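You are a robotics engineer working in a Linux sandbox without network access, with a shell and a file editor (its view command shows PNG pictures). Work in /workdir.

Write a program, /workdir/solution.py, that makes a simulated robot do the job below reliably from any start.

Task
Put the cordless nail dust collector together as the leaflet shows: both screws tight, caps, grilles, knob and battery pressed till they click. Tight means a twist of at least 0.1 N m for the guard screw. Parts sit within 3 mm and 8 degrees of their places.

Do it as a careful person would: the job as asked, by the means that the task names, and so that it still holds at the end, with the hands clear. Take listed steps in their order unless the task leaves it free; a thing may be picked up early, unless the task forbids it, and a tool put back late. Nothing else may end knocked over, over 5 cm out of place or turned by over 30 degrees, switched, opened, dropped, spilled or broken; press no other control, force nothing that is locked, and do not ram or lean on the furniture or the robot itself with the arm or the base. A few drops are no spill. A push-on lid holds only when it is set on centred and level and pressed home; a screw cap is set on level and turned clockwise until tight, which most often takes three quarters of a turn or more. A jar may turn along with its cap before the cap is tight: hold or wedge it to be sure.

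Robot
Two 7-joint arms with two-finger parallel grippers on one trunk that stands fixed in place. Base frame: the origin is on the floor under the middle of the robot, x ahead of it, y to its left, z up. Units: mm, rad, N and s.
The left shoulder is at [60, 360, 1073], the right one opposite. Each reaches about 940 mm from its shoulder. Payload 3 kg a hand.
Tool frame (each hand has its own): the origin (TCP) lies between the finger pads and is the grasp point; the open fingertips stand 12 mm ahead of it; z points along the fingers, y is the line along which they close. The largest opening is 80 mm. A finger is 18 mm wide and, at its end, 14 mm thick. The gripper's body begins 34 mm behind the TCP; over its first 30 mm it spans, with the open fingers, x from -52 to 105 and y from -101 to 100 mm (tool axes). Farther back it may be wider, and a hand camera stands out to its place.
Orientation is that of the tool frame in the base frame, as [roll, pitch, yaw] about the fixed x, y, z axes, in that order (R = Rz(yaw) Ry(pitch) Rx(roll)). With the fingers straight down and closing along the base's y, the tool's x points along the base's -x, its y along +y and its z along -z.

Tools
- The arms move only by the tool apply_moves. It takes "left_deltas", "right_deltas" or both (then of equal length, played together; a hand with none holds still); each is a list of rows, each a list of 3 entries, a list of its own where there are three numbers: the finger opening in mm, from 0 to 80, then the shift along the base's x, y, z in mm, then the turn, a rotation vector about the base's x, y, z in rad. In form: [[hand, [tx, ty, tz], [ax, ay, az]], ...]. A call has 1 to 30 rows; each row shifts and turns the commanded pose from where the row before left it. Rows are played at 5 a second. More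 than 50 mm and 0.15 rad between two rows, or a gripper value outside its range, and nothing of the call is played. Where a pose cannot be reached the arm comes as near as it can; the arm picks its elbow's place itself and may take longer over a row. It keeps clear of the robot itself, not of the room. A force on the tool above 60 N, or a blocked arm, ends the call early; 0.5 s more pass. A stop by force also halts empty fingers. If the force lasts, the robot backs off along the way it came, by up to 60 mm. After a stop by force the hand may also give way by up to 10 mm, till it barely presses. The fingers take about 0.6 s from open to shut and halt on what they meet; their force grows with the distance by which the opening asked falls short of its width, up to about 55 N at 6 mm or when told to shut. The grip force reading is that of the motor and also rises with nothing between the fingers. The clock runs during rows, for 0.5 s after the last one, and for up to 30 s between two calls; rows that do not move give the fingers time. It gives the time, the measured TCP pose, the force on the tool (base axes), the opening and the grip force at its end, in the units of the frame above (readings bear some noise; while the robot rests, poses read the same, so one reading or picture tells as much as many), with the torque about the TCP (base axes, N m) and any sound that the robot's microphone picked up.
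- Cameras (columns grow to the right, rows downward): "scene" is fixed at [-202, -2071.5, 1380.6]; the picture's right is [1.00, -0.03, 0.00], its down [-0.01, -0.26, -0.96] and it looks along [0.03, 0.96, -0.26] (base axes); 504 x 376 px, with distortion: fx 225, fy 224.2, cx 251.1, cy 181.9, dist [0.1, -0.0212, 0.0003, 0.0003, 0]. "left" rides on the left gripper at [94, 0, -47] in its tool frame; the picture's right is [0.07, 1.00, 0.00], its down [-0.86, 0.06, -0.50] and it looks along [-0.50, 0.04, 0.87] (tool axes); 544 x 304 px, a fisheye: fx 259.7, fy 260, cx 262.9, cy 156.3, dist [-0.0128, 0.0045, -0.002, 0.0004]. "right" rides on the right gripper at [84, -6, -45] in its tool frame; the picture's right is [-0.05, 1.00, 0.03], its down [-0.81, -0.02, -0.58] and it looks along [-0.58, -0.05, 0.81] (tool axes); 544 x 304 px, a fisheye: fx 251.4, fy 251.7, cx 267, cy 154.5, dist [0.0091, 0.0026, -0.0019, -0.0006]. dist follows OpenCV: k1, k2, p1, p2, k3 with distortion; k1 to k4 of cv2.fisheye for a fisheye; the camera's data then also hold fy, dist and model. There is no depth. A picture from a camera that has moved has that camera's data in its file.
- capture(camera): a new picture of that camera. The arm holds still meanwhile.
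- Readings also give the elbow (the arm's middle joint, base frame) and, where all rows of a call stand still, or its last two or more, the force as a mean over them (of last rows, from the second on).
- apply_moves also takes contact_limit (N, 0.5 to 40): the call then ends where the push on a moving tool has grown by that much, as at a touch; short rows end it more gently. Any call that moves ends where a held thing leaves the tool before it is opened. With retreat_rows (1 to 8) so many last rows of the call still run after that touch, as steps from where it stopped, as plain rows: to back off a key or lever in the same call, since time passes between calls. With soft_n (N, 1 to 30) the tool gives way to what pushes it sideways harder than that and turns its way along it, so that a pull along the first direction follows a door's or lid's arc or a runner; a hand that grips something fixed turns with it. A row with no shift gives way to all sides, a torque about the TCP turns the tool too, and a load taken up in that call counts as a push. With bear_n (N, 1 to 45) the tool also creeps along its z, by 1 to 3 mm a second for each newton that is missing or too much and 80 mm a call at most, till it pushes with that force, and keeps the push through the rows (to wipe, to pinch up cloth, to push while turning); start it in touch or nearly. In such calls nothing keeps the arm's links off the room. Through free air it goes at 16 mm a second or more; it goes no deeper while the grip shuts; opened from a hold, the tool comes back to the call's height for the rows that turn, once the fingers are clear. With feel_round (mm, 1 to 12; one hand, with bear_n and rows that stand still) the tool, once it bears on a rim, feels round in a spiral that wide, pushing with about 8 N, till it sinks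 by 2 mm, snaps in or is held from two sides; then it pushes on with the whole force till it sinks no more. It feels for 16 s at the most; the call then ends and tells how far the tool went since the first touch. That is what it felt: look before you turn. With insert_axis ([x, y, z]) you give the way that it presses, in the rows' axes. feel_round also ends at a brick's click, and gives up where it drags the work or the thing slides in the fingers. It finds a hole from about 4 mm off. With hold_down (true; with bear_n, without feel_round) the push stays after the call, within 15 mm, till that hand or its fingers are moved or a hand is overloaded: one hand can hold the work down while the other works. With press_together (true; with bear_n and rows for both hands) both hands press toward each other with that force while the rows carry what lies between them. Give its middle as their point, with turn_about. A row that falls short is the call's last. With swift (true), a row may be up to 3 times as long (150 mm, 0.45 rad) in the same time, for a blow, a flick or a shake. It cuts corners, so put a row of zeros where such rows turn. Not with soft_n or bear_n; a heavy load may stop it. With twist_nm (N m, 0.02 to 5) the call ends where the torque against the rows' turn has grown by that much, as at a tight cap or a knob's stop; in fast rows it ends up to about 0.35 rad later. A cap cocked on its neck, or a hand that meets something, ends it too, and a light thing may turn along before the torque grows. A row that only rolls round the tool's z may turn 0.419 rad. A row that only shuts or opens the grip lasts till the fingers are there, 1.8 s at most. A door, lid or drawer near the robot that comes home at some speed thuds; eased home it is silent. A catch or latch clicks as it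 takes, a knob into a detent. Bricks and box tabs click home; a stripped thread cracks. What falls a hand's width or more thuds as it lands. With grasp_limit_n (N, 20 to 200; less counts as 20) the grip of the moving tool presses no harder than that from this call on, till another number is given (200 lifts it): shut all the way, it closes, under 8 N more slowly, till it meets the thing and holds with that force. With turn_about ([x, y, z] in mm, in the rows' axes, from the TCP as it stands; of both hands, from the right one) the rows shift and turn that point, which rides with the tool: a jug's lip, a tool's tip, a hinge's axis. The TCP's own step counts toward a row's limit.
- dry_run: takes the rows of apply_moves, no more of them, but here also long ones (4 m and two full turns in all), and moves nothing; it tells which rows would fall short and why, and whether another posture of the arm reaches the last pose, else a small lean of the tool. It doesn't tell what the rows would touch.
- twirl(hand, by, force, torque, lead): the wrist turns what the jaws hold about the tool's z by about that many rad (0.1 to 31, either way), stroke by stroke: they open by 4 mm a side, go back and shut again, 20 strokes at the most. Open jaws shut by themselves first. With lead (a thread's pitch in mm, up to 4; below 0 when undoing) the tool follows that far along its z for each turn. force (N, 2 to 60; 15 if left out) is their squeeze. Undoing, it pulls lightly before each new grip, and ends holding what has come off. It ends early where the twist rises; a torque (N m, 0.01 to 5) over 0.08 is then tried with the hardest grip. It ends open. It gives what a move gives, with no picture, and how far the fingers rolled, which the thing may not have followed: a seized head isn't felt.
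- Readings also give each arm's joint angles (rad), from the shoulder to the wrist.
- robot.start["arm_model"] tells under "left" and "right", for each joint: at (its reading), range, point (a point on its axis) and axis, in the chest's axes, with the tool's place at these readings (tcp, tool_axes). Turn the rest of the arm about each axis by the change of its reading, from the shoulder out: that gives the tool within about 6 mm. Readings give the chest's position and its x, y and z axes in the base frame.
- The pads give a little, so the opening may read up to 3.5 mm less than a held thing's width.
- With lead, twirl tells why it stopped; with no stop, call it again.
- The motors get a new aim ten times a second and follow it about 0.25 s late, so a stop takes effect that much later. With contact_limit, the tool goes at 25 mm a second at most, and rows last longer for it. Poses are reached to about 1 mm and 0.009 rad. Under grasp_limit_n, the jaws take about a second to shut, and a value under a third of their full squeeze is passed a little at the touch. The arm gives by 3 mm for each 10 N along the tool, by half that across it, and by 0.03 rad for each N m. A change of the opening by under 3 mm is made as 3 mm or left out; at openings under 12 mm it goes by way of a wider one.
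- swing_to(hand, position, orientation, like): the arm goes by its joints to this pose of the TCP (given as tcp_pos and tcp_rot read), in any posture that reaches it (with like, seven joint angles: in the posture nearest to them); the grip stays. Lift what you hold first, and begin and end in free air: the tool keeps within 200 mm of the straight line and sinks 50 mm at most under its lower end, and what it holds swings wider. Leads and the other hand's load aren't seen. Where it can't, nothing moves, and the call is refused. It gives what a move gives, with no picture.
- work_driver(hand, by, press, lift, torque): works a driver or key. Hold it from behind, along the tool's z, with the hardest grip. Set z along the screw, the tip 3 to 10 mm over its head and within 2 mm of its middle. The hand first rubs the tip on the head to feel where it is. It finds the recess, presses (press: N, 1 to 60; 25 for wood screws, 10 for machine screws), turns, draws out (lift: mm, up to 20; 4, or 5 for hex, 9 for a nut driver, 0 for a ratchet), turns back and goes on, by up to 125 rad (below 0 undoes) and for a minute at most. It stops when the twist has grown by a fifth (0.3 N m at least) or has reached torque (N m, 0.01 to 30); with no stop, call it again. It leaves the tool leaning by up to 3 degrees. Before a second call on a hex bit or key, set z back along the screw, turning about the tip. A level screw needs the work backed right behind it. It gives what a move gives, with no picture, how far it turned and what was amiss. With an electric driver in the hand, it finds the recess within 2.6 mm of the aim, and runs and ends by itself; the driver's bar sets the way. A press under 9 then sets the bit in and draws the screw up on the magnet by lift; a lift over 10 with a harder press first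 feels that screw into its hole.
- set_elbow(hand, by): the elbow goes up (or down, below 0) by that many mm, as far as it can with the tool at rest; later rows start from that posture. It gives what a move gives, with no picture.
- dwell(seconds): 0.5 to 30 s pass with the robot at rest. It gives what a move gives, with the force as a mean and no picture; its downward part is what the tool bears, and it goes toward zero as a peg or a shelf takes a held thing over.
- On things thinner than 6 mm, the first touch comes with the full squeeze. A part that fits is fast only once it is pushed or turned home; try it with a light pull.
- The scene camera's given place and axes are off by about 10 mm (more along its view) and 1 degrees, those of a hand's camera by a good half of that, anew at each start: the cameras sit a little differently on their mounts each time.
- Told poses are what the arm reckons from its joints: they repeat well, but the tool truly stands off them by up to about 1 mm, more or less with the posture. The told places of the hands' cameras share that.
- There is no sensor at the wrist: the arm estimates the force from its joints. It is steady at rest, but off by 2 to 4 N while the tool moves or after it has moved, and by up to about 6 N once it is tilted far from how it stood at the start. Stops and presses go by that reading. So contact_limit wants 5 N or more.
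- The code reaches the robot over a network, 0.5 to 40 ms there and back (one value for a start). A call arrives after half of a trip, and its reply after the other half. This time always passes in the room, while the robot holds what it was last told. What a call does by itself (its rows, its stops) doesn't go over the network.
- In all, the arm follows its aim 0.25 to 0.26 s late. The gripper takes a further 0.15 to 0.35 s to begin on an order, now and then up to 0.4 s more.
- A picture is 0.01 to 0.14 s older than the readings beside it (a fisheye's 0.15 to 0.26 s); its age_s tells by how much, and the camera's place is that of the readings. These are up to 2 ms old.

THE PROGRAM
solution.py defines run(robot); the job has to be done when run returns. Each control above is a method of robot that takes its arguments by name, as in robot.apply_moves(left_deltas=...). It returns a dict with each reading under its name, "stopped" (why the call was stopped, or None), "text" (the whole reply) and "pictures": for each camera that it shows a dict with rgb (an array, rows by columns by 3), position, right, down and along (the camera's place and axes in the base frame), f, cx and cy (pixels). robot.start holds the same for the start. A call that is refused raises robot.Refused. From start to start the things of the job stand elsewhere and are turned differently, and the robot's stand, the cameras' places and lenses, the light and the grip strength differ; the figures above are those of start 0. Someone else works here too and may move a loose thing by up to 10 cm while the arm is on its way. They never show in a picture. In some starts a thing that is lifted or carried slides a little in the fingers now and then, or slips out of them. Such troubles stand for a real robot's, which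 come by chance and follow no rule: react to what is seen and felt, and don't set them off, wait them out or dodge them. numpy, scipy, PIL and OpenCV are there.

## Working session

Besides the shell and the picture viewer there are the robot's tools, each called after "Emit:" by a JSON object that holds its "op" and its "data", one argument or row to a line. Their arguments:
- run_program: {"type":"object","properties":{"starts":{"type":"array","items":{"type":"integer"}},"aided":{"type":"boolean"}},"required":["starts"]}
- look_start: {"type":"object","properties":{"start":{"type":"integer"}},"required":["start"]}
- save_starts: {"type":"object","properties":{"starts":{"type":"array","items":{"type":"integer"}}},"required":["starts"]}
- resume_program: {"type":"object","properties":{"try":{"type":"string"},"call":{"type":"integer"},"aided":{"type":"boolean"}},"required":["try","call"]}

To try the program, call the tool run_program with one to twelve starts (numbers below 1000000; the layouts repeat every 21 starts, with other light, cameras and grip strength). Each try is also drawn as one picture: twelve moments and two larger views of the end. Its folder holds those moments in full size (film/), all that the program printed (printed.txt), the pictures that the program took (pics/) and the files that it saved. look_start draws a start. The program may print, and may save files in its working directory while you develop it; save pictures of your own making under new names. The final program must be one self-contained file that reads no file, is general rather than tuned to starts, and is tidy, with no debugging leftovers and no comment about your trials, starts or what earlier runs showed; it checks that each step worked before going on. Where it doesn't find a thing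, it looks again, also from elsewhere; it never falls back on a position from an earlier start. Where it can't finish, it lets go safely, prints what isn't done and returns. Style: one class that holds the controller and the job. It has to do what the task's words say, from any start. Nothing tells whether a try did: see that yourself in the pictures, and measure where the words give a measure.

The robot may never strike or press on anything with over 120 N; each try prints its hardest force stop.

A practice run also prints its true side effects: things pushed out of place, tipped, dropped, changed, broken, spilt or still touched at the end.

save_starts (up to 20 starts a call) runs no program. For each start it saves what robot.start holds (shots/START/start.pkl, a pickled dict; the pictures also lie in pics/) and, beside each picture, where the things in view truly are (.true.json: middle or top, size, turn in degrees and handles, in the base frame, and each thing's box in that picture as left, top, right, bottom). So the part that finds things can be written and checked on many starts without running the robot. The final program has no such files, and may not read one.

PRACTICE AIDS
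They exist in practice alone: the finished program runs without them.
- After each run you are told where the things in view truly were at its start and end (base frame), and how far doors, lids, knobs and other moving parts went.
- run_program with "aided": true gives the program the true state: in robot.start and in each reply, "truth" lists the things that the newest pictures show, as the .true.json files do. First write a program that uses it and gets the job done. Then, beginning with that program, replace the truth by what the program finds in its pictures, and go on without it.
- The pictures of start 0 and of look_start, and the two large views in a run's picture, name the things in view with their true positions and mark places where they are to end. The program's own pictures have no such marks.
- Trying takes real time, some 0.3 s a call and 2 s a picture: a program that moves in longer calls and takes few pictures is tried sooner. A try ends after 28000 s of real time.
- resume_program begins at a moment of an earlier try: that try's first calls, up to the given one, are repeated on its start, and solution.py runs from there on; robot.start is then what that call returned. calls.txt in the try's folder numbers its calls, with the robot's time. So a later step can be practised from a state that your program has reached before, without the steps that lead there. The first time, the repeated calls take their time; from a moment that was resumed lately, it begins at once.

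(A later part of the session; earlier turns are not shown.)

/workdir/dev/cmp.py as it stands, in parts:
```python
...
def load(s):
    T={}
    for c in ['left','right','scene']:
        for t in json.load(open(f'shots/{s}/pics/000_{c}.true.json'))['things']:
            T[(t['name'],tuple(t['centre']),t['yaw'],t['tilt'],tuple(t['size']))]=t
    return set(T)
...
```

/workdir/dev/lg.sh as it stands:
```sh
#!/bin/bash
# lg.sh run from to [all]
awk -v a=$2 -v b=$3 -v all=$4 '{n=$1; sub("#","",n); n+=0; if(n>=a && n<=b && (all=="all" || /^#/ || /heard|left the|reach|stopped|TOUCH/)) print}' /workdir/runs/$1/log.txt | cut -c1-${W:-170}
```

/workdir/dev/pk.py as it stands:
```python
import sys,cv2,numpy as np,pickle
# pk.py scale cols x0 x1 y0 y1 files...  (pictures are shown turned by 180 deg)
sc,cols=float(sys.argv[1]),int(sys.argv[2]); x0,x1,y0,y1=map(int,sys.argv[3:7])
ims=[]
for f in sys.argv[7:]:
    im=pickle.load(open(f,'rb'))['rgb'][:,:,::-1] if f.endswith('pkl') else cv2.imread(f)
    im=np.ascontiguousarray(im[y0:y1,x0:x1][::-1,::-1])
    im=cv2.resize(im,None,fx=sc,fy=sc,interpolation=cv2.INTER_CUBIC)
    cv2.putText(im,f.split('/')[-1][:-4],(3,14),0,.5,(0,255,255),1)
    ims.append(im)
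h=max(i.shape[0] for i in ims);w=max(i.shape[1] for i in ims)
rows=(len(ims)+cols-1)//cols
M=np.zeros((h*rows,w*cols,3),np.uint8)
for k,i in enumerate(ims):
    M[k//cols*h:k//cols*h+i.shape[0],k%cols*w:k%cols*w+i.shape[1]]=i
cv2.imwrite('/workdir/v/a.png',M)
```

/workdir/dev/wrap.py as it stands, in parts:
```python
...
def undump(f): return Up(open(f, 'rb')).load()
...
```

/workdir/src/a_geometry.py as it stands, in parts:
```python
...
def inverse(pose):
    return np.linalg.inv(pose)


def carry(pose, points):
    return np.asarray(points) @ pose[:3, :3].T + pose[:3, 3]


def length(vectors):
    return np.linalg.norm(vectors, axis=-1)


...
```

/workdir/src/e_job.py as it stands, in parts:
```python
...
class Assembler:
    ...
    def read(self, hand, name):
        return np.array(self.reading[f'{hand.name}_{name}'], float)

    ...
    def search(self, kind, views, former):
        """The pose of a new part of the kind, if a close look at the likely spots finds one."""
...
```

```bash
cd /workdir && cat > dev/t53.py <<'E'
"""list the pictures of a final run: t53.py run from to"""
import sys,json,glob,numpy as np
d='/workdir/runs/'+sys.argv[1]; caps=[l.split() for l in open(d+'/calls.txt') if 'capture' in l]
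fs=sorted(glob.glob(d+'/pics/*.json'),key=lambda f:int(f.split('/')[-1].split('_')[0]))[3:]
out=[]
for c,f in zip(caps,fs):
    j=json.load(open(f)); p=np.array(j['position']); a=np.array(j['along']); q=p+a*(745-p[2])/a[2]
    if int(sys.argv[2])<=int(c[0])<=int(sys.argv[3]): out.append('%s:%s(%.0f,%.0f;z%.0f)'%(c[0],f.split('/')[-1][:5],q[0],q[1],p[2]))
print(len(caps),len(fs),' '.join(out))
E
python3 dev/t53.py 054_start69 0 480
```

```text
223 223 3:004_r(756,-96;z1102) 5:007_r(720,-245;z1080) 7:009_r(657,-464;z1004) 9:012_r(647,-215;z986) 11:014_r(692,-137;z976) 13:017_r(771,-251;z986) 15:019_r(764,-504;z1007) 21:027_l(711,16;z1078) 23:030_l(663,231;z1003) 25:032_l(645,-19;z985) 27:035_l(696,-97;z976) 29:037_l(786,-21;z984) 31:040_l(789,231;z1005) 38:050_r(865,-88;z887) 40:052_r(865,-28;z887) 42:055_r(768,-461;z858) 44:057_r(791,-516;z863) 47:061_l(672,147;z934) 49:063_l(470,112;z934) 52:067_r(554,175;z844) 68:087_r(651,-466;z1000) 70:089_r(646,-218;z982) 72:091_r(695,-143;z972) 74:093_r(772,-257;z982) 76:096_r(760,-508;z1002) 79:099_l(663,230;z1004) 81:102_l(646,-20;z985) 83:104_l(696,-97;z976) 85:106_l(786,-22;z985) 87:108_l(790,231;z1006) 91:113_r(867,-86;z887) 93:115_r(867,-27;z887) 95:118_r(771,-461;z858) 97:120_r(794,-516;z863) 100:123_l(675,147;z937) 102:125_l(473,110;z937) 105:129_r(555,175;z844) 143:170_r(606,-173;z987) 145:172_r(608,-83;z986) 147:174_r(430,64;z879) 149:176_r(493,28;z880) 151:178_r(441,-8;z838) 156:184_r(611,-147;z871) 158:186_r(601,-164;z848) 163:191_r(597,-169;z840) 166:195_l(650,333;z882) 168:197_l(625,263;z883) 170:199_l(592,322;z840) 175:204_l(604,-96;z875) 177:206_l(613,-84;z856) 182:212_l(616,-80;z849) 184:214_l(462,-231;z874) 186:216_l(424,-185;z873) 188:218_l(495,-180;z848) 193:223_l(617,-165;z883) 195:225_l(626,-163;z854) 204:235_l(619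,-165;z866) 216:248_r(662,-78;z891) 218:250_r(714,-49;z891) 220:252_r(701,-87;z846) 225:257_r(602,-93;z878) 227:259_r(610,-102;z851) 235:268_r(605,-95;z865) 248:281_l(734,79;z955) 250:283_l(612,100;z955) 252:286_l(672,148;z842) 257:291_l(634,-128;z890) 259:293_l(614,-126;z864) 264:298_l(621,-126;z874) 271:306_r(669,-458;z857) 273:308_r(694,-513;z863) 275:310_r(616,-501;z828) 281:316_r(634,-141;z932) 283:318_r(629,-123;z906) 288:323_r(631,-132;z919) 364:403_l(761,-69;z891) 366:405_l(761,-10;z891) 369:409_l(550,232;z1004) 371:411_l(536,-18;z985) 373:413_l(605,-106;z976) 375:415_l(676,-17;z985) 377:417_l(675,235;z1006) 380:420_r(552,-464;z1001) 382:422_r(541,-216;z981) 384:424_r(587,-141;z973) 386:426_r(668,-252;z982) 388:428_r(662,-503;z1002) 392:433_l(761,-69;z890) 394:435_l(760,-10;z890) 396:437_l(557,398;z867) 398:439_l(534,342;z861) 400:441_l(560,486;z867) 402:443_l(536,430;z861) 404:445_l(558,349;z866) 406:447_l(535,296;z861) 409:451_r(617,2;z894) 411:453_r(669,-28;z894) 413:455_r(785,-409;z858) 415:457_r(809,-463;z863) 417:459_r(597,-0;z895) 419:461_r(649,-31;z894) 421:464_r(642,-32;z894) 423:466_r(679,-78;z895) 425:468_r(653,-72;z893) 427:470_r(704,-102;z895) 429:472_r(655,-92;z903) 431:474_r(694,-138;z903) 433:476_r(552,-464;z1000) 435:478_r(540,-215;z982) 437:480_r(587,-141;z973) 439:482_r(668,-250;z982) 441:484_r(660,-504;z1002) 444:488_l(551,232;z1004) 446:490_l(536,-18;z984) 448:492_l(605,-106;z976) 450:494_l(677,-18;z986) 452:496_l(675,235;z1006) 455:500_r(655,-92;z902) 457:502_r(694,-138;z902) 459:504_r(645,-83;z894) 461:506_r(683,-129;z894) 463:508_r(677,-127;z894) 465:510_r(714,-172;z894) 468:513_l(558,395;z867) 470:515_l(534,340;z861) 472:517_l(559,485;z866) 474:520_l(535,429;z861) 476:522_l(558,350;z867) 478:524_l(535,296;z861) 480:526_l(558,446;z866)
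```

```bash
cd /workdir && P=runs/054_start69/pics; python3 dev/pk.py 1.1 3 0 544 0 304 $P/050_right.png $P/052_right.png $P/113_right.png $P/115_right.png $P/172_right.png $P/250_right.png $P/403_left.png $P/405_left.png $P/415_left.png
```

```text
(no output)
```

View /workdir/v/a.png

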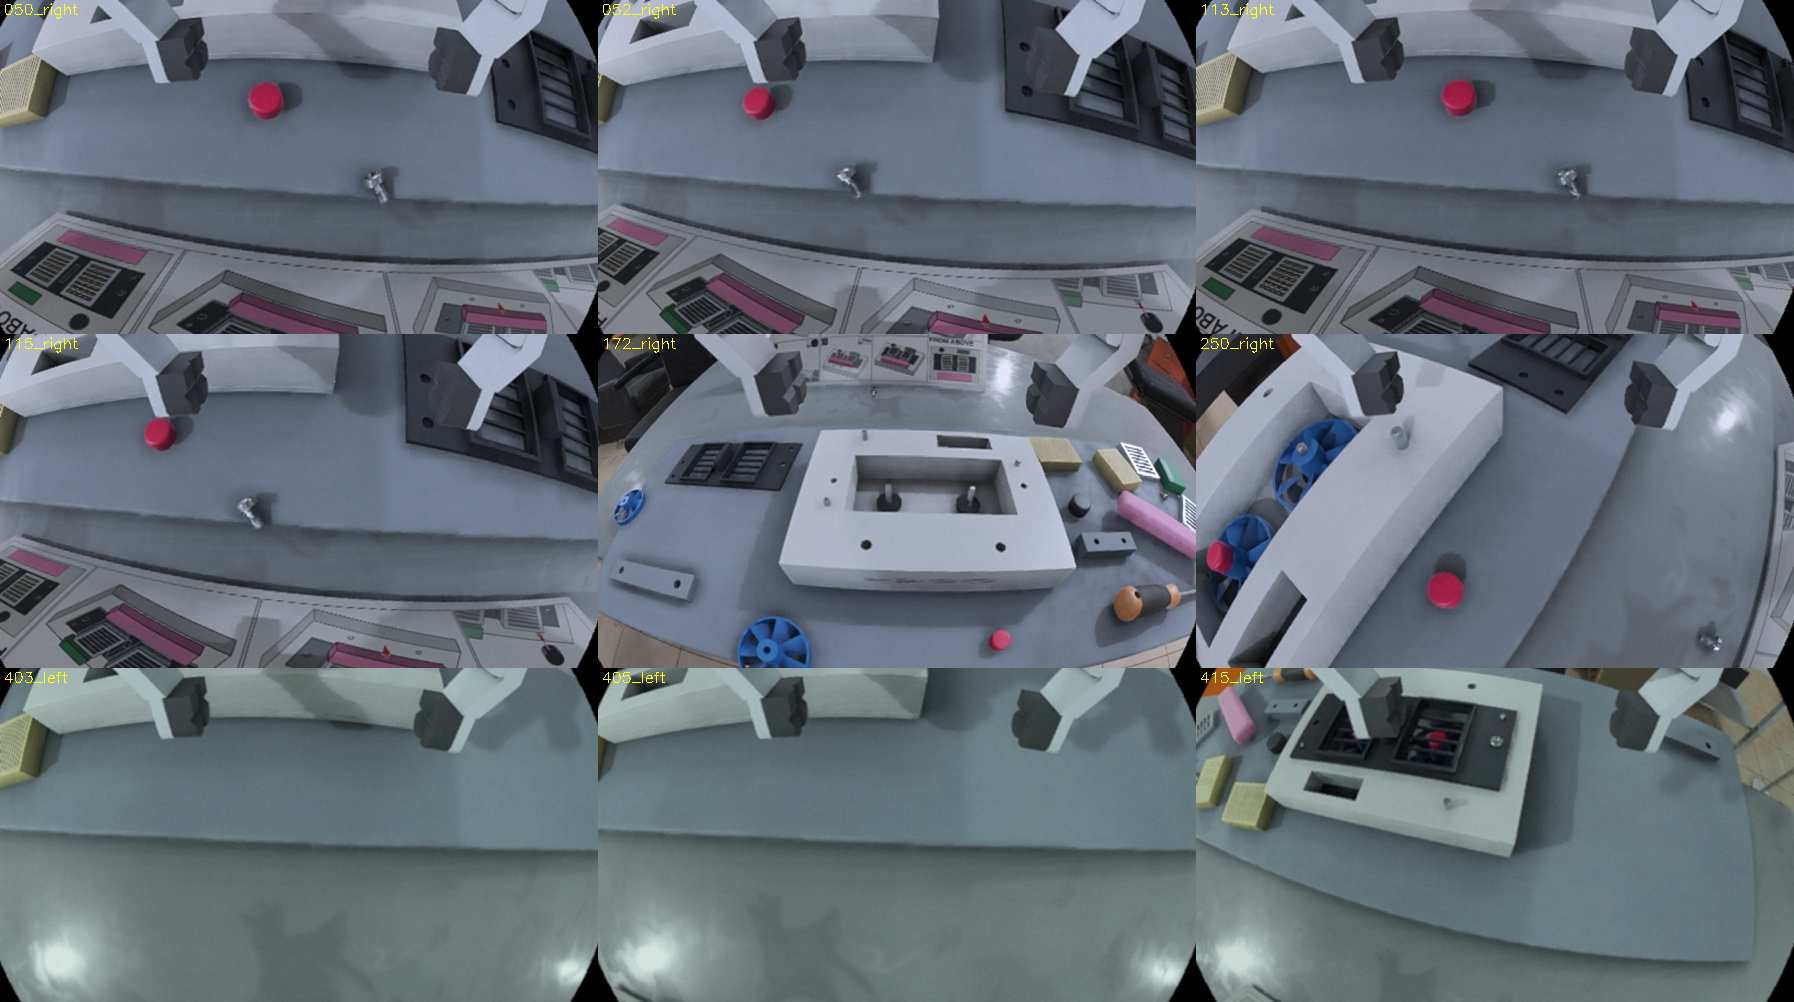

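```bash
cd /workdir; python3 dev/t53.py 054_start68 0 900; echo; python3 dev/t53.py 054_start73 0 900
```

```text
135 135 3:003_r(707,-135;z1099) 5:006_r(719,-241;z1064) 7:008_r(695,-453;z989) 9:011_r(666,-204;z970) 11:013_r(757,-126;z961) 13:016_r(849,-183;z970) 15:018_r(866,-436;z991) 21:026_l(694,48;z1078) 23:029_l(635,258;z1002) 25:031_l(647,9;z984) 27:034_l(714,-34;z975) 29:036_l(820,46;z984) 31:039_l(794,300;z1004) 37:048_r(782,-225;z886) 39:050_r(820,-180;z886) 41:053_r(839,-142;z886) 43:055_r(839,-83;z886) 68:084_r(632,-167;z982) 70:086_r(624,-77;z982) 73:090_l(673,165;z882) 75:092_l(625,108;z882) 78:096_r(624,141;z820) 83:102_r(661,-120;z854) 85:104_r(677,-135;z831) 90:109_r(680,-140;z825) 93:113_l(627,321;z882) 95:115_l(601,252;z882) 97:117_l(571,318;z841) 102:123_l(651,-42;z875) 104:125_l(662,-31;z850) 109:131_l(664,-28;z843) 112:134_l(688,117;z873) 114:136_l(738,87;z873) 116:139_l(684,105;z819) 121:144_l(662,-142;z853) 123:146_l(655,-122;z822) 134:158_l(659,-135;z834) 148:173_l(496,209;z873) 150:176_l(458,165;z873) 153:179_r(443,189;z813) 158:185_r(660,-43;z846) 160:187_r(662,-65;z821) 169:196_r(662,-52;z836) 183:211_l(791,189;z954) 185:213_l(685,249;z955) 187:216_l(761,272;z843) 192:221_l(671,-96;z890) 194:223_l(656,-97;z866) 199:228_l(661,-96;z875) 206:236_r(745,-127;z886) 208:238_r(783,-81;z886) 210:241_r(741,-135;z824) 215:246_r(736,-104;z929) 217:248_r(723,-87;z904) 222:253_r(729,-97;z917) 303:340_r(746,-197;z857) 305:342_r(766,-253;z856) 307:344_r(745,-259;z825) 317:355_r(643,-377;z855) 319:357_r(666,-433;z860) 321:359_r(610,-452;z825) 326:364_r(627,-50;z930) 328:367_r(634,-70;z906) 333:372_r(628,-45;z918) 403:445_r(453,-365;z938) 405:447_r(666,-327;z939) 407:450_r(453,-363;z938) 409:452_r(665,-325;z938) 411:454_r(565,-365;z875) 417:460_l(723,-380;z886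) 419:462_l(862,-269;z886) 459:503_l(725,-383;z886) 461:505_l(859,-267;z886) 487:532_l(711,-200;z886) 489:534_l(864,-10;z885) 529:575_l(675,-208;z885) 531:577_l(859,-47;z886) 559:606_r(454,-363;z938) 561:608_r(665,-326;z938) 563:610_r(722,-264;z884) 565:612_r(802,-250;z885) 567:614_r(751,-302;z821) 572:620_r(659,-22;z871) 574:622_r(663,-45;z850) 586:634_r(663,-36;z864) 599:647_r(751,-379;z885) 601:649_r(820,-340;z884) 603:651_r(780,-406;z834) 608:656_r(669,-123;z885) 610:658_r(670,-142;z861) 621:670_r(669,-136;z879) 633:682_r(716,-430;z884) 635:684_r(716,-513;z883) 637:686_r(676,-492;z830) 642:691_r(670,-53;z893) 644:693_r(653,-54;z869) 654:703_r(660,-56;z884) 667:717_r(769,-493;z883) 669:719_r(841,-451;z883) 671:721_r(792,-502;z816) 677:727_r(608,-459;z997) 679:729_r(576,-212;z978) 681:731_r(665,-130;z969) 683:733_r(755,-189;z978) 685:735_r(775,-442;z999) 688:738_l(547,250;z1004) 690:740_l(560,0;z985) 692:743_l(644,-52;z976) 694:745_l(731,40;z985) 696:747_l(704,291;z1005) 699:750_r(637,-76;z948) 701:752_r(718,-92;z948) 712:764_r(700,-307;z880) 714:766_r(727,-380;z880) 716:768_r(664,-379;z877) 726:778_r(673,-406;z893) 728:780_r(700,-479;z893) 730:782_r(660,-461;z855) 735:787_r(741,-127;z896) 737:789_r(724,-128;z873) 749:802_r(725,-128;z874) 761:814_r(528,-160;z874) 763:816_r(569,-208;z874) 765:818_r(498,-210;z829) 770:823_r(724,-15;z880) 772:825_r(713,-24;z854) 782:835_r(717,-20;z861) 794:847_l(621,208;z934) 796:849_l(443,105;z934) 799:853_r(538,180;z840) 804:858_r(595,-91;z880) 806:860_r(596,-108;z854) 815:869_r(596,-103;z863) 850:904_r(727,-157;z982) 852:906_r(720,-67;z983)

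131 131 3:003_r(729,-160;z1102) 5:006_r(722,-257;z1072) 7:008_r(680,-460;z996) 9:011_r(661,-208;z978) 11:013_r(758,-110;z969) 13:016_r(823,-170;z978) 15:018_r(828,-421;z999) 21:026_l(691,39;z1068) 23:029_l(648,252;z992) 25:031_l(646,3;z974) 27:034_l(710,-36;z964) 29:036_l(830,41;z973) 31:039_l(817,294;z993) 37:047_r(619,-89;z854) 39:050_r(642,-145;z859) 41:052_r(746,-207;z856) 43:055_r(804,-196;z856) 65:081_r(660,-183;z982) 67:083_r(657,-93;z982) 70:087_l(558,22;z871) 72:089_l(493,-15;z871) 75:093_r(521,6;z834) 80:098_r(691,-140;z868) 82:101_r(676,-150;z843) 87:106_r(673,-153;z837) 90:110_l(533,317;z871) 92:112_l(507,248;z872) 94:114_l(471,302;z830) 99:120_l(667,-52;z865) 101:122_l(657,-40;z840) 106:128_l(654,-36;z833) 108:130_l(580,121;z863) 110:132_l(542,76;z863) 113:136_r(551,91;z842) 118:142_r(687,-149;z876) 120:144_r(683,-157;z847) 129:153_r(687,-151;z858) 141:166_l(695,114;z862) 143:168_l(746,84;z862) 145:171_l(684,114;z809) 150:176_l(671,-57;z844) 152:178_l(660,-37;z816) 163:190_l(668,-50;z826) 174:202_l(798,171;z943) 176:204_l(719,265;z944) 178:206_l(787,259;z833) 183:212_l(686,-103;z880) 185:214_l(669,-103;z856) 190:219_l(675,-102;z865) 197:227_r(554,-94;z853) 199:229_r(577,-150;z858) 202:232_l(497,-94;z822) 207:238_l(674,-138;z924) 209:240_l(676,-116;z899) 214:245_l(675,-126;z911) 275:310_l(581,250;z992) 277:312_l(579,-0;z973) 279:315_l(660,-48;z965) 281:317_l(763,38;z974) 283:319_l(750,292;z994) 286:322_r(617,-473;z996) 288:324_r(599,-221;z978) 290:326_r(695,-121;z968) 292:328_r(760,-180;z978) 294:330_r(767,-433;z998) 296:333_r(688,-203;z856) 298:335_r(746,-213;z856) 305:342_r(688,-202;z856) 307:344_r(746,-213;z856) 309:347_r(705,-279;z825) 315:353_r(642,-68;z929) 317:355_r(648,-87;z905) 322:360_r(646,-79;z917) 392:434_r(467,-351;z934) 394:436_r(679,-314;z934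) 396:438_r(467,-349;z938) 398:440_r(678,-311;z938) 400:442_r(574,-354;z875) 406:448_l(688,-177;z878) 408:451_l(852,-47;z877) 441:485_l(725,-359;z878) 443:487_l(844,-267;z878) 481:526_r(466,-349;z938) 483:528_r(678,-312;z938) 485:530_r(729,-251;z885) 487:532_r(798,-211;z884) 489:534_r(778,-290;z833) 494:539_r(690,-38;z884) 496:541_r(690,-54;z859) 508:553_r(691,-47;z870) 521:567_r(657,-458;z883) 523:569_r(657,-538;z884) 525:571_r(630,-513;z849) 530:576_r(695,-135;z900) 532:578_r(693,-145;z875) 542:588_r(694,-140;z887) 554:601_r(520,-142;z882) 556:603_r(573,-206;z883) 559:606_l(543,-171;z827) 565:612_l(691,-62;z891) 567:614_l(675,-62;z866) 574:621_l(682,-64;z878) 586:634_r(761,-470;z883) 588:636_r(834,-429;z883) 590:638_r(782,-499;z829) 595:643_r(700,-145;z892) 597:645_r(684,-144;z868) 607:655_r(694,-145;z882) 617:665_r(646,-348;z880) 619:667_r(673,-420;z880) 621:670_r(632,-424;z809) 632:681_r(681,-414;z893) 634:683_r(707,-486;z892) 636:685_r(665,-462;z854) 641:690_r(767,-143;z894) 643:692_r(747,-140;z872) 653:702_r(754,-142;z880) 668:718_r(658,-256;z873) 670:720_r(720,-266;z873) 672:722_r(648,-305;z828) 677:727_r(759,-23;z880) 679:729_r(746,-30;z852) 690:740_r(750,-27;z860) 697:747_l(691,212;z922) 699:749_l(513,315;z922) 701:752_l(632,313;z832) 706:757_l(599,-95;z877) 708:759_l(598,-79;z855) 717:768_l(599,-86;z863) 750:801_r(734,-180;z982) 752:803_r(733,-89;z982)
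```

```bash
cd /workdir && grep -hE "force.*(above|over|exceed)|[0-9]+ N" runs/05[0-2]*/log.txt runs/04[5-9]*/log.txt | grep -v TOUCH | grep -iE "stopped" | cut -c1-330 | head -20; cat dev/m_mix.py; cat dev/m_three.py
```

```text
  635 r n6 t1236/2245 [ 704.  -220.5  754.5] F [-2.  2. -1.] M-0.23 w8.1/4 conta=15 |stopped in row 4 (right hand): the force on the tool passed its limit at 64 N (the readings are from after the stop); the commanded pose is now the measured one
  153 r n1 t308/745 [ 648.  -171.3  791.5] F [-2. -4. 11.] M0.20 w0.0/0 heard: snap||stopped in row 1 (right hand): the force on the tool passed its limit at 66 N (the readings are from after the stop); the commanded pose is now the measured one
  262 r n2 t522/923 [617.4 -32.  802.6] F [ 2. -2.  0.] M0.14 w0.0/0 |stopped in row 1 (right hand): the force on the tool passed its limit at 60 N (the readings are from after the stop); the commanded pose is now the measured one
  201 l n5 t447/892 [632.1  56.8 802.2] F [ 1. -1.  3.] M0.02 w9.7/40 conta=7 |stopped in row 5 (left hand): the force on the tool passed its limit at 60 N (the readings are from after the stop); the commanded pose is now the measured one
  224 l n15 t555/1257 [ 668.8 -121.6  814.3] F [1. 1. 2.] M0.03 w18.6/51 conta=7 |stopped in row 4 (left hand): the force on the tool passed its limit at 62 N (the readings are from after the stop); the commanded pose is now the measured one
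  235 l n1 t563/1280 [ 672.  -122.4  808.8] F [1. 2. 5.] M-0.08 w18.6/51 |stopped in row 1 (left hand): the force on the tool passed its limit at 66 N (the readings are from after the stop); the commanded pose is now the measured one
  1313 r n1 t3398/5969 [783.9 -99.9 804. ] F [-0.  2.  3.] M0.06 w0.0/24 heard: snap||stopped in row 1 (right hand): the force on the tool passed its limit at 60 N (the readings are from after the stop); the commanded pose is now the measured one
N=int(os.getcwd().split('start')[-1])
if N in (39,44):
    exec(open('/workdir/dev/m_stress.py').read())
    _w2=Assembler.work_through
    def _wt2(self,tasks): return _w2(self,[t for t in tasks if any(k in t[0] for k in ['rest','find the','hand away'])])
    Assembler.work_through=_wt2
    if N==44:
        _mount=Assembler.mount
        def _mt(self,kind,n):
            if ST.left:
                ST.left=0; part=self.available(REST)[0]; self.locate(part)
                self.doubts['rest']=np.tile([0 if abs(abs(g.tool[1,3])-20)<1 else 99. for g in GRIPS['rest']],(2,1))
                hop=self.plan(part,stop(part.pose)); t=self.hand_over(self.pick(part,hop)); self.put_down(t,part.pose); self.doubts.clear(); self.look_again()
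            return _mount(self,kind,n)
        Assembler.mount=_mt
else: exec(open('/workdir/dev/m_three.py').read())
ATTEMPTS=3
class Halt(Exception): pass
_persist=Assembler.persist
def _p(self,*a):
    try: return _persist(self,*a)
    except Setback as e: print('HALT',e); checkpoint(self,'halt'); raise Halt()
Assembler.persist=_p
def MAIN(a):
    with suppress(Halt):
        if DEV.calls and globals().get('LOOK'): a.look_again()
        a.work()
```

```bash
cd /workdir && sed -n 664,680p runs/054_start68/calls.txt | tr '\n' ';'; sed -n 696,716p runs/054_start68/calls.txt | tr '\n' ';'; P=runs/054_start68/pics; cat $P/721_right.json; echo; python3 dev/pk.py 1.1 3 0 544 0 304 $P/717_right.png $P/719_right.png $P/721_right.png $P/727_right.png $P/731_right.png $P/735_right.png $P/750_right.png $P/752_right.png $P/764_right.png
```

```text
664 1146.4 s apply_moves;665 1147.3 s apply_moves;666 1153.0 s apply_moves;667 1153.0 s capture;668 1154.7 s apply_moves;669 1154.7 s capture;670 1161.7 s apply_moves;671 1161.7 s capture;672 1163.7 s apply_moves;673 1165.7 s apply_moves;674 1166.8 s apply_moves;675 1173.0 s apply_moves;676 1177.2 s apply_moves;677 1177.2 s capture;678 1179.7 s apply_moves;679 1179.7 s capture;680 1183.9 s apply_moves;696 1212.2 s capture;697 1248.3 s apply_moves;698 1252.0 s apply_moves;699 1252.0 s capture;700 1253.8 s apply_moves;701 1253.8 s capture;702 1280.7 s apply_moves;703 1282.3 s apply_moves;704 1283.0 s apply_moves;705 1283.8 s apply_moves;706 1284.5 s apply_moves;707 1285.2 s apply_moves;708 1286.2 s apply_moves;709 1286.9 s apply_moves;710 1287.8 s apply_moves;711 1292.1 s apply_moves;712 1292.1 s capture;713 1293.8 s apply_moves;714 1293.8 s capture;715 1299.9 s apply_moves;716 1299.9 s capture;{"position": [725.0, -501.7, 815.8], "right":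 [-0.0214, 0.9995, -0.0232], "down": [0.7251, 0.0316, 0.688], "along": [0.6883, -0.0021, -0.7254], "f": 283.8, "cx": 267.2, "cy": 161.1, "fy": 284.2, "dist": [-0.0389, 0.01, -0.0024, 0.0], "model": "fisheye", "age_s": 0.199}
```

View /workdir/v/a.png

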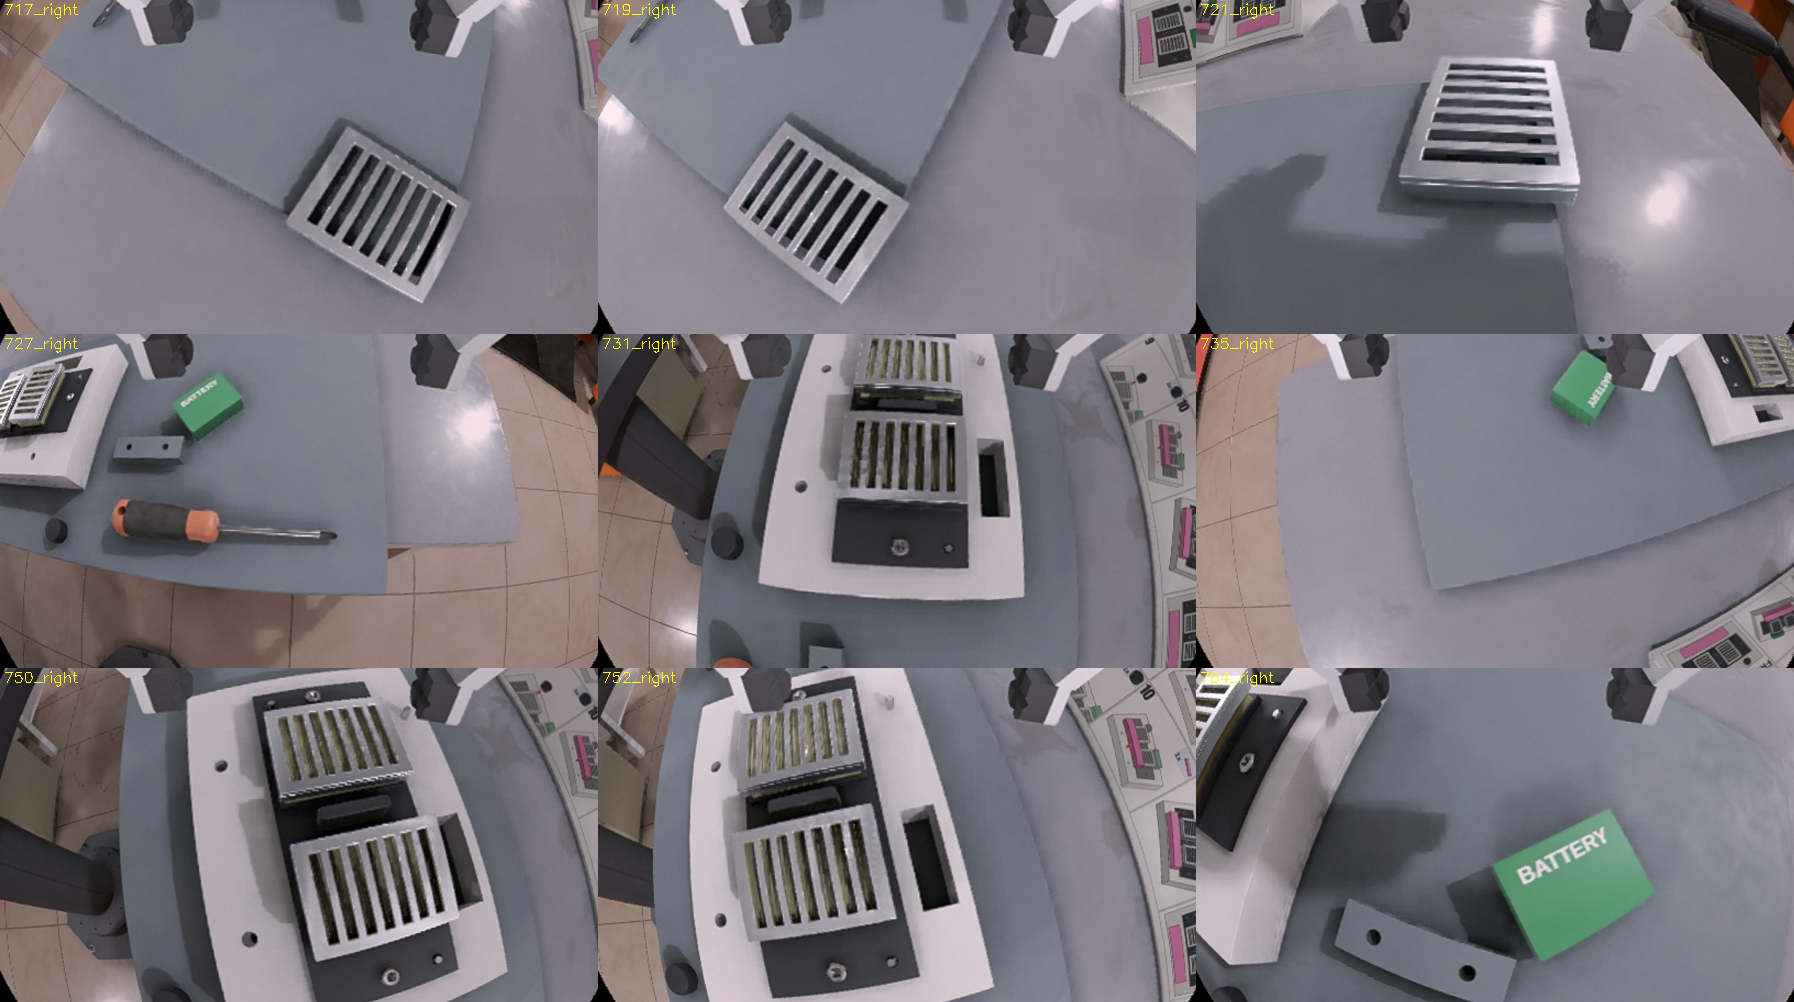

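```bash
cd /workdir && cat > dev/t54.py <<'E'
"""durations of calls: t54.py run from to [from to ..]"""
import sys
L=[l.split() for l in open('/workdir/runs/%s/calls.txt'%sys.argv[1])]; a=list(map(int,sys.argv[2:]))
for f,t in zip(a[::2],a[1::2]):
    print(' '.join('[%s]'%l[0] if l[3]=='capture' else '%.1f'%(float(l[1])-float(p[1])) for p,l in zip(L,L[1:]) if f<=int(l[0])<=t))
E
python3 dev/t54.py 054_start68 43 70 121 148 158 183 192 206 215 303 326 403 411 559 572 599 608 633 642 667 699 761 770 853; echo; grep -l "limit at 66 N" runs/05*/log.txt; python3 dev/t54.py 051_start46 140 158
```

```text
[43] 9.3 3.1 2.3 3.9 2.3 0.8 0.7 0.7 0.7 0.7 0.7 0.7 0.7 0.8 0.7 0.7 0.7 0.7 0.7 0.7 0.7 1.3 3.4 2.6 [68] 1.9 [70]
[121] 1.5 [123] 1.4 1.5 0.7 0.7 0.7 0.7 0.8 9.5 1.3 0.9 [134] 2.9 1.3 1.9 0.7 0.7 0.7 0.7 0.7 0.7 0.7 1.2 0.9 3.8 [148]
[158] 1.4 [160] 1.4 1.2 0.8 0.7 0.7 0.7 1.3 0.9 [169] 2.5 1.3 1.3 0.7 0.7 0.7 0.8 0.7 0.7 1.1 0.9 4.1 4.9 [183]
[192] 1.5 [194] 1.1 1.7 1.3 0.9 [199] 2.1 1.3 2.0 0.9 8.2 6.4 [206]
[215] 1.7 [217] 1.5 1.5 1.3 0.9 [222] 6.2 4.5 1.7 1.7 2.3 1.1 2.9 0.9 1.6 2.3 1.3 2.9 0.9 1.5 2.3 1.1 3.0 0.9 1.5 2.3 1.1 2.9 0.9 1.7 2.3 1.2 2.9 0.9 1.5 2.3 1.3 2.9 1.0 1.5 2.3 1.1 2.9 0.9 1.9 2.8 1.2 2.9 0.9 1.5 2.8 1.7 3.0 0.9 1.5 2.3 1.1 2.9 0.9 1.7 2.4 1.1 2.9 0.9 1.5 3.1 1.3 2.9 0.9 1.7 2.3 1.8 2.9 0.9 1.5 2.3 1.3 2.9 0.9 1.2 0.9 2.9 1.5 1.9 4.5 3.9 [303]
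[326] 1.5 [328] 1.4 1.6 1.3 0.9 [333] 7.0 2.1 1.7 1.7 2.5 1.3 3.1 0.9 1.7 2.6 1.5 3.1 0.9 1.5 2.5 1.3 3.2 0.9 1.5 2.5 1.3 3.1 0.9 1.9 2.5 1.4 3.1 0.9 1.5 2.5 1.1 3.1 0.9 1.7 2.6 1.1 3.2 0.9 1.5 2.6 1.1 3.1 0.9 1.7 2.5 1.1 3.1 0.9 1.8 2.5 1.3 3.1 0.9 1.7 2.6 1.3 3.2 0.9 1.5 2.5 1.1 3.1 0.9 1.3 0.9 3.2 1.5 1.7 3.0 [403]
[411] 2.0 1.3 1.1 4.8 5.1 [417] 2.1 [419] 2.0 4.3 7.6 2.4 0.7 0.7 0.7 0.7 0.7 0.8 0.7 0.7 0.7 0.7 0.7 0.7 0.7 0.7 0.7 0.8 0.7 0.7 0.7 0.7 0.7 0.7 0.7 0.7 0.9 0.7 0.7 0.9 0.7 0.7 0.7 0.7 4.9 1.8 4.3 [459] 1.9 [461] 1.9 4.4 6.8 2.1 0.7 0.8 0.7 0.7 0.7 0.7 0.7 0.7 0.7 0.8 0.7 0.7 0.7 0.9 0.7 0.7 0.7 0.8 1.9 3.6 3.7 [487] 2.6 [489] 2.6 3.7 6.7 2.1 0.8 0.7 0.7 0.7 0.8 0.7 0.7 0.7 0.7 0.7 0.7 0.7 0.7 0.8 0.7 0.7 0.7 0.7 0.8 0.7 0.7 0.9 0.9 0.7 0.7 0.7 0.7 0.9 0.7 0.7 0.7 0.8 4.9 1.8 3.9 [529] 2.6 [531] 2.5 3.9 7.1 2.3 0.7 0.7 0.8 0.7 0.7 0.7 0.8 0.7 0.7 0.7 0.7 0.9 0.8 0.7 0.7 0.8 1.8 6.3 1.5 1.3 1.3 0.9 2.7 [559]
[572] 1.8 [574] 1.3 1.5 0.7 0.7 0.7 0.7 0.7 0.7 0.9 1.2 0.9 [586] 3.0 1.3 1.5 0.7 0.7 0.7 0.7 0.7 0.7 0.9 1.0 3.6 [599]
[608] 1.8 [610] 1.5 1.7 0.7 0.7 0.7 0.7 0.7 0.9 1.4 0.9 [621] 2.8 1.3 1.5 0.8 0.7 0.7 0.7 0.7 0.9 0.9 5.9 [633]
[642] 1.8 [644] 1.6 1.4 0.7 0.7 0.7 0.7 5.0 1.1 0.9 [654] 2.8 1.4 1.3 0.7 0.7 0.7 0.7 0.7 0.8 1.1 0.9 5.7 [667]
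[699] 1.8 [701] 26.9 1.6 0.7 0.8 0.7 0.7 1.0 0.7 0.9 4.3 [712] 1.7 [714] 6.1 [716] 2.0 1.8 1.1 4.6 1.5 1.3 1.1 0.9 4.5 [726] 1.8 [728] 4.8 [730] 1.9 1.9 1.1 5.7 [735] 1.8 [737] 1.5 2.5 0.7 0.7 0.7 0.8 0.7 0.8 0.7 1.3 1.0 [749] 2.2 2.4 0.7 0.7 0.7 0.7 0.7 0.7 0.9 1.0 3.4 [761]
[770] 1.8 [772] 1.6 1.5 0.7 0.7 0.8 0.7 2.5 1.3 0.9 [782] 2.3 1.5 1.4 0.7 0.7 0.7 0.7 0.9 0.9 4.3 3.2 [794] 2.3 [796] 7.9 5.5 [799] 2.0 1.1 1.1 5.2 [804] 1.8 [806] 1.7 2.1 0.8 0.7 0.7 0.7 1.3 0.9 [815] 2.3 1.5 2.1 0.7 0.7 0.7 0.7 0.9 0.9 4.0 8.3 2.3 2.7 2.4 0.7 0.7 0.7 0.7 0.7 0.7 0.7 0.7 0.7 0.8 0.7 0.7 0.7 0.7 0.7 0.7 0.7 1.5 3.8 3.1 [850] 2.0 [852] 4.4

runs/051_start46/log.txt
0.7 0.7 1.3 1.1 [144] 2.4 1.3 1.8 0.7 0.7 0.7 0.8 0.7 1.2 0.7 0.9 3.5 3.1 [158]
```

```bash
cd /workdir && cat > dev/t55.py <<'E'
"""force and travel at the snaps: t55.py glob"""
import sys,glob,re,collections
R=collections.defaultdict(list)
for f in sorted(glob.glob('/workdir/runs/%s/log.txt'%sys.argv[1])):
    task='';seq=[]
    for l in open(f):
        m=re.match(r'#\d+ ===== fit (\w+)',l)
        if m: task=m[1]
        m=re.match(r'\s+(\d+) [lr] n(\d+) \S+ \[(.*?)\] F \[(.*?)\] \S+ w([\d.]+)',l)
        if m:
            z=float(m[3].split()[2]);F=float(m[4].split()[2])
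            if 'TOUCH' in l: seq=[]
            seq.append((z,F))
            if ('snap' in l or 'click' in l) and len(seq)>1: R[task+(' top' if float(m[5])<1 else ' held')].append((seq[-2][1],seq[0][0]-z,seq[-2][0]-z,'!' if 'its limit' in l else ''))
for k,v in R.items(): print(k,' '.join('%.0fN:%.1f/%.1f%s'%a for a in sorted(v)[-26:]),'\n')
E
python3 dev/t55.py '05[0-2]*'; grep -nE "^(FAN|CAP|GUARD|SCREW|FILTER|GRILLE|BATTERY|KNOB|REST|DRIVER) *=" -A2 src/a_geometry.py | cut -c1-200; W=150 dev/lg.sh 051_start46 135 156 all
```

```text
cap top 7N:1.4/1.2 11N:1.5/1.1 14N:1.3/0.9 14N:1.5/1.1 15N:1.0/0.6 15N:1.5/1.1 17N:1.3/0.9 19N:1.6/1.2 25N:1.4/1.0 26N:1.5/1.1 26N:1.6/1.1 28N:1.5/1.1 34N:1.5/1.1 34N:1.6/0.8 34N:1.8/1.1 35N:1.5/0.8 35N:1.7/0.8 35N:1.7/1.3 36N:1.5/0.6 36N:1.7/1.4 37N:1.2/0.6 37N:1.5/0.9 39N:1.0/0.2! 39N:1.3/0.8 39N:1.8/1.1 40N:1.6/0.8 

grille top -1N:1.3/1.3 5N:1.4/1.2 7N:1.4/1.2 7N:1.4/1.2 7N:1.5/1.2 8N:1.3/1.1 8N:1.3/1.0 8N:1.5/1.3 9N:1.1/0.8 9N:1.2/1.0 13N:1.3/0.9 14N:1.3/0.9 14N:1.5/1.0 15N:0.7/0.4 15N:1.2/0.9 19N:1.4/0.8 20N:1.8/1.4 25N:1.7/0.9 31N:2.0/1.2 32N:1.4/1.0 32N:1.8/1.0 34N:1.7/1.2 35N:1.1/0.6 37N:1.8/1.0 38N:1.7/1.0 39N:2.1/1.0 

battery top 14N:-3.4/6.6 14N:7.1/6.5 19N:-3.5/4.0 19N:7.2/6.0 20N:7.5/6.5 21N:7.6/3.8 22N:8.1/2.8 23N:7.5/6.1 24N:7.5/1.6 25N:7.3/2.9 26N:8.0/5.3 27N:8.0/1.3 28N:15.3/6.3 30N:16.3/6.3 35N:8.8/5.9 37N:14.6/6.0 

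knob top 10N:1.3/1.0 11N:1.2/0.9 12N:1.2/0.9 18N:1.0/0.9 19N:1.2/0.8 19N:1.5/1.1 21N:1.4/0.7 31N:1.5/1.1 33N:1.4/0.9 33N:1.4/1.0 36N:1.2/0.7 37N:1.3/0.8 37N:1.5/0.9 37N:1.6/1.2 38N:1.1/0.8 38N:1.3/1.1 

cap held -1N:1.0/1.0 -0N:4.6/1.5 -0N:5.4/5.0 1N:6.0/6.0 2N:5.5/1.3 2N:5.6/1.6 3N:6.9/1.1 3N:7.6/1.5 5N:7.0/1.4 5N:9.0/1.2 6N:8.1/1.0 7N:1.1/1.0 9N:8.2/0.9 11N:8.9/0.9 13N:8.8/1.0 

battery held 8N:6.2/1.8 8N:8.7/1.4 12N:6.8/1.0 

knob held 0N:10.1/9.9 10N:1.3/0.9 12N:23.5/0.6 

grille held -1N:6.3/6.1 

  135 r n3 t290/707 [ 647.7 -170.2  795.6] F [ 1. -1.  1.] M0.19 w15.8/49 
#136 held 0.63 45 [ 0.7  0.  -0.3] [ 0.4  1.  -0. ] cap@[ 647. -171.  787.] err[-1.1 -1.  -0.3] t1/1
#136 housing 5 0.76 [ 0.1 -0.1 -0.1  0.1  0.   0. ] housing@[ 644. -130.  765.] err[-0.2 -0.5 -0.7] t0/0
  137 r n2 t291/710 [ 647.7 -170.   791.4] F [ 2. -1.  0.] M0.07 w15.8/49 
  138 r n5 t293/713 [ 647.7 -170.4  784.6] F [-0. -2.  4.] M0.14 w15.8/49 conta=7 
#138 lowered [-0.4 -0.3  1.4] of 5.50
  139 r n1 t293/715 [ 647.8 -170.3  784.4] F [-4. -3. 13.] M0.09 w15.8/49 
  140 r n1 t294/718 [ 647.8 -170.4  784.3] F [-2. -3. 15.] M0.08 w15.8/50 
  141 r n1 t295/720 [ 647.8 -170.3  784.5] F [ 2. -1.  1.] M0.08 w15.8/49 
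#141 pushed [-0.3 -0.2  1.3]
  142 r n2 t296/722 [ 647.8 -170.4  784.5] F [ 2. -1. -0.] M0.26 w23.8/0 
  143 r n2 t297/723 [ 648.1 -170.6  808.1] F [1. 0. 0.] M0.14 w23.8/0 
#144 housing 5 0.80 [-0.2 -0.1 -0.4  0.1  0.1 -0. ] housing@[ 644. -130.  765.] err[-0.4 -0.6 -1. ] t0/0
#144 seated 0.80 35 [-0.4 -0.6  1.4  0.1  0.  -0. ] cap@[ 647. -171.  774.] err[-0.9 -0.8 -2. ] t0/0
  145 r n5 t300/726 [ 646.8 -170.9  812.9] F [ 2. -1.  0.] M0.26 w0.0/38 
  146 r n4 t301/727 [ 647.2 -170.2  794.7] F [ 0. -1.  3.] M0.25 w0.0/38 conta=8 
  147 r n8 t303/731 [ 647.  -170.4  792.5] F [ 1. -1.  1.] M0.17 w0.0/37 conta=6 TOUCH6
  148 r n1 t303/733 [ 647.  -170.5  792.3] F [ 1. -0.  8.] M0.19 w0.0/38 
  149 r n1 t304/735 [ 647.1 -170.6  792.2] F [-2. -2. 17.] M0.18 w0.0/38 
  150 r n1 t305/737 [ 647.  -170.6  792. ] F [-1. -2. 24.] M0.18 w0.0/38 
  151 r n1 t306/739 [ 647.1 -170.5  791.9] F [-0. -1. 32.] M0.21 w0.0/38 
  152 r n1 t306/741 [ 647.  -170.5  791.7] F [-1. -2. 39.] M0.21 w0.0/38 
  153 r n1 t308/745 [ 648.  -171.3  791.5] F [-2. -4. 11.] M0.20 w0.0/0 heard: snap||stopped in row 1 (right hand): the force on the tool passed its l
  154 r n1 t308/747 [ 647.2 -170.9  791.6] F [ 3. -2.  4.] M0.12 w0.0/0 
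#154 pressed 0.12 ['snap']
  155 r n2 t309/748 [ 646.6 -170.8  820.2] F [ 1. -2. -0.] M0.19 w0.0/0 
#155 ===== fit cap 2
  156 r n14 t313/751 [ 599.8 -520.  1009.1] F [ 0. -1. -1.] M0.18 w0.0/0 
```

```bash
cd /workdir && cat > dev/t56.py <<'E'
"""how far did screws and the rest move on the board during the draw: t56.py glob"""
exec(open('/workdir/dev/off.py').read())
for d in sorted(glob.glob('/workdir/runs/'+sys.argv[1])):
    m=re.search(r'#(\d+) slid (-[\d.]+)',open(d+'/log.txt').read())
    if not m: continue
    c=int(m[1]); before=[];after=[]
    for f in sorted(glob.glob(d+'/v*.pk')):
        n=int(f[-7:-3])
        if n>c+140: break
        v,s=undump(f)
        if n<c-4: B0=s['board']
        if n>c: B1=s['board']
        for t in v['truth']:
            L=before if n<c-4 else after
            if t['name'] in('guard screw','wrist rest'):
                same=[u for u in L if u[0]==t['name'] and length(u[1]-t['centre'])<(25 if 'screw' in t['name'] else 999)]
                if L is before: L[:]=[u for u in L if not any(u is w for w in same)]
                if L is before or not same: L.append((t['name'],np.array(t['centre'])))
    o=[]
    for n,p in before:
        q=[carry(inverse(B1),u[1])-carry(inverse(B0),p) for u in after if u[0]==n]
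        if q and length(min(q,key=length))<60: o.append('%s%s'%(n[6],min(q,key=length)[:2].round()))
    print(d.split('/')[-1],m[2],*o)
E
python3 dev/t56.py '05[12]*' 2>&1 | tail -20; grep -n "def steps" -A12 src/*.py; grep -n "^PLAN" -B1 -A3 src/*.py
```

```text
051_start46 -91.42 s[ 2. -1.] s[ 2. -1.]
051_start47 -93.32 s[ 1. -1.] r[ 1. -1.] s[ 1. -0.]
051_start48 -111.79 s[0. 0.] s[ 1. -0.]
051_start49 -73.25 s[-1.  1.] s[-1. -0.]
051_start50 -72.00 r[-1.  0.] s[ 0. -0.] s[1. 1.]
051_start52 -71.84 s[ 1. -0.] r[ 6. -4.] s[0. 0.]
051_start62 -92.05 s[0. 1.] r[1. 2.]
052_start53 -92.54 s[-0.  0.] s[-1.  0.]
052_start54 -71.12 r[-1.  1.] s[ 0. -0.]
052_start55 -92.03 r[2. 0.] s[1. 1.] s[39.  2.]
052_start56 -89.04 r[-0.  0.] s[-0. -1.] s[-0.  0.]
052_start57 -92.04 r[41. 40.] s[1. 1.] s[ 2. -0.]
052_start58 -129.38 s[0. 1.] s[1. 1.] r[-0.  1.]
052_start59 -71.29 s[0. 0.] r[1. 0.] s[1. 0.]
052_start70 -71.30 s[-0.  1.] s[-0.  1.]
src/d_planning.py:167:def steps(start, goal, stride=48., swing=8.4):
src/d_planning.py-168-    """Evenly spaced poses after start up to goal."""
src/d_planning.py-169-    change = np.r_[goal[:3, 3] - start[:3, 3], rotation_of(goal @ inverse(start))]
src/d_planning.py-170-    count = int(max(length(change[:3]) / stride, length(change[3:]) / swing)) + 1
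src/d_planning.py-171-    return [shift(*start[:3, 3]) @ twist(change * k / count) @ shift(*-start[:3, 3]) @ start for k in range(1, count + 1)]
src/d_planning.py-172-
src/d_planning.py-173-
src/d_planning.py-174-def within_reach(terrain, shoulder, tool):
src/d_planning.py-175-    """The tool's pose, drawn toward the shoulder until the arm gets there with ease."""
src/d_planning.py-176-    inward = unit((shoulder - tool[:3, 3]) * (1, 1, 0))
src/d_planning.py-177-    tools = np.array([shift(*inward * distance) @ tool for distance in range(0, 250, 10)])
src/d_planning.py-178-    return tools[(strain(terrain, shoulder, tools) + np.arange(len(tools))).argmin()]
src/d_planning.py-179-
src/c_finding.py-32-
src/c_finding.py:33:PLAN_CELL = 1.5
src/c_finding.py:34:PLAN = lattice(spread(270, PLAN_CELL) + 40, spread(600, PLAN_CELL), [BOARD + 4]).reshape(361, 801, 3)
src/c_finding.py-35-
src/c_finding.py-36-
src/c_finding.py-37-def find_housing(view, level):
```

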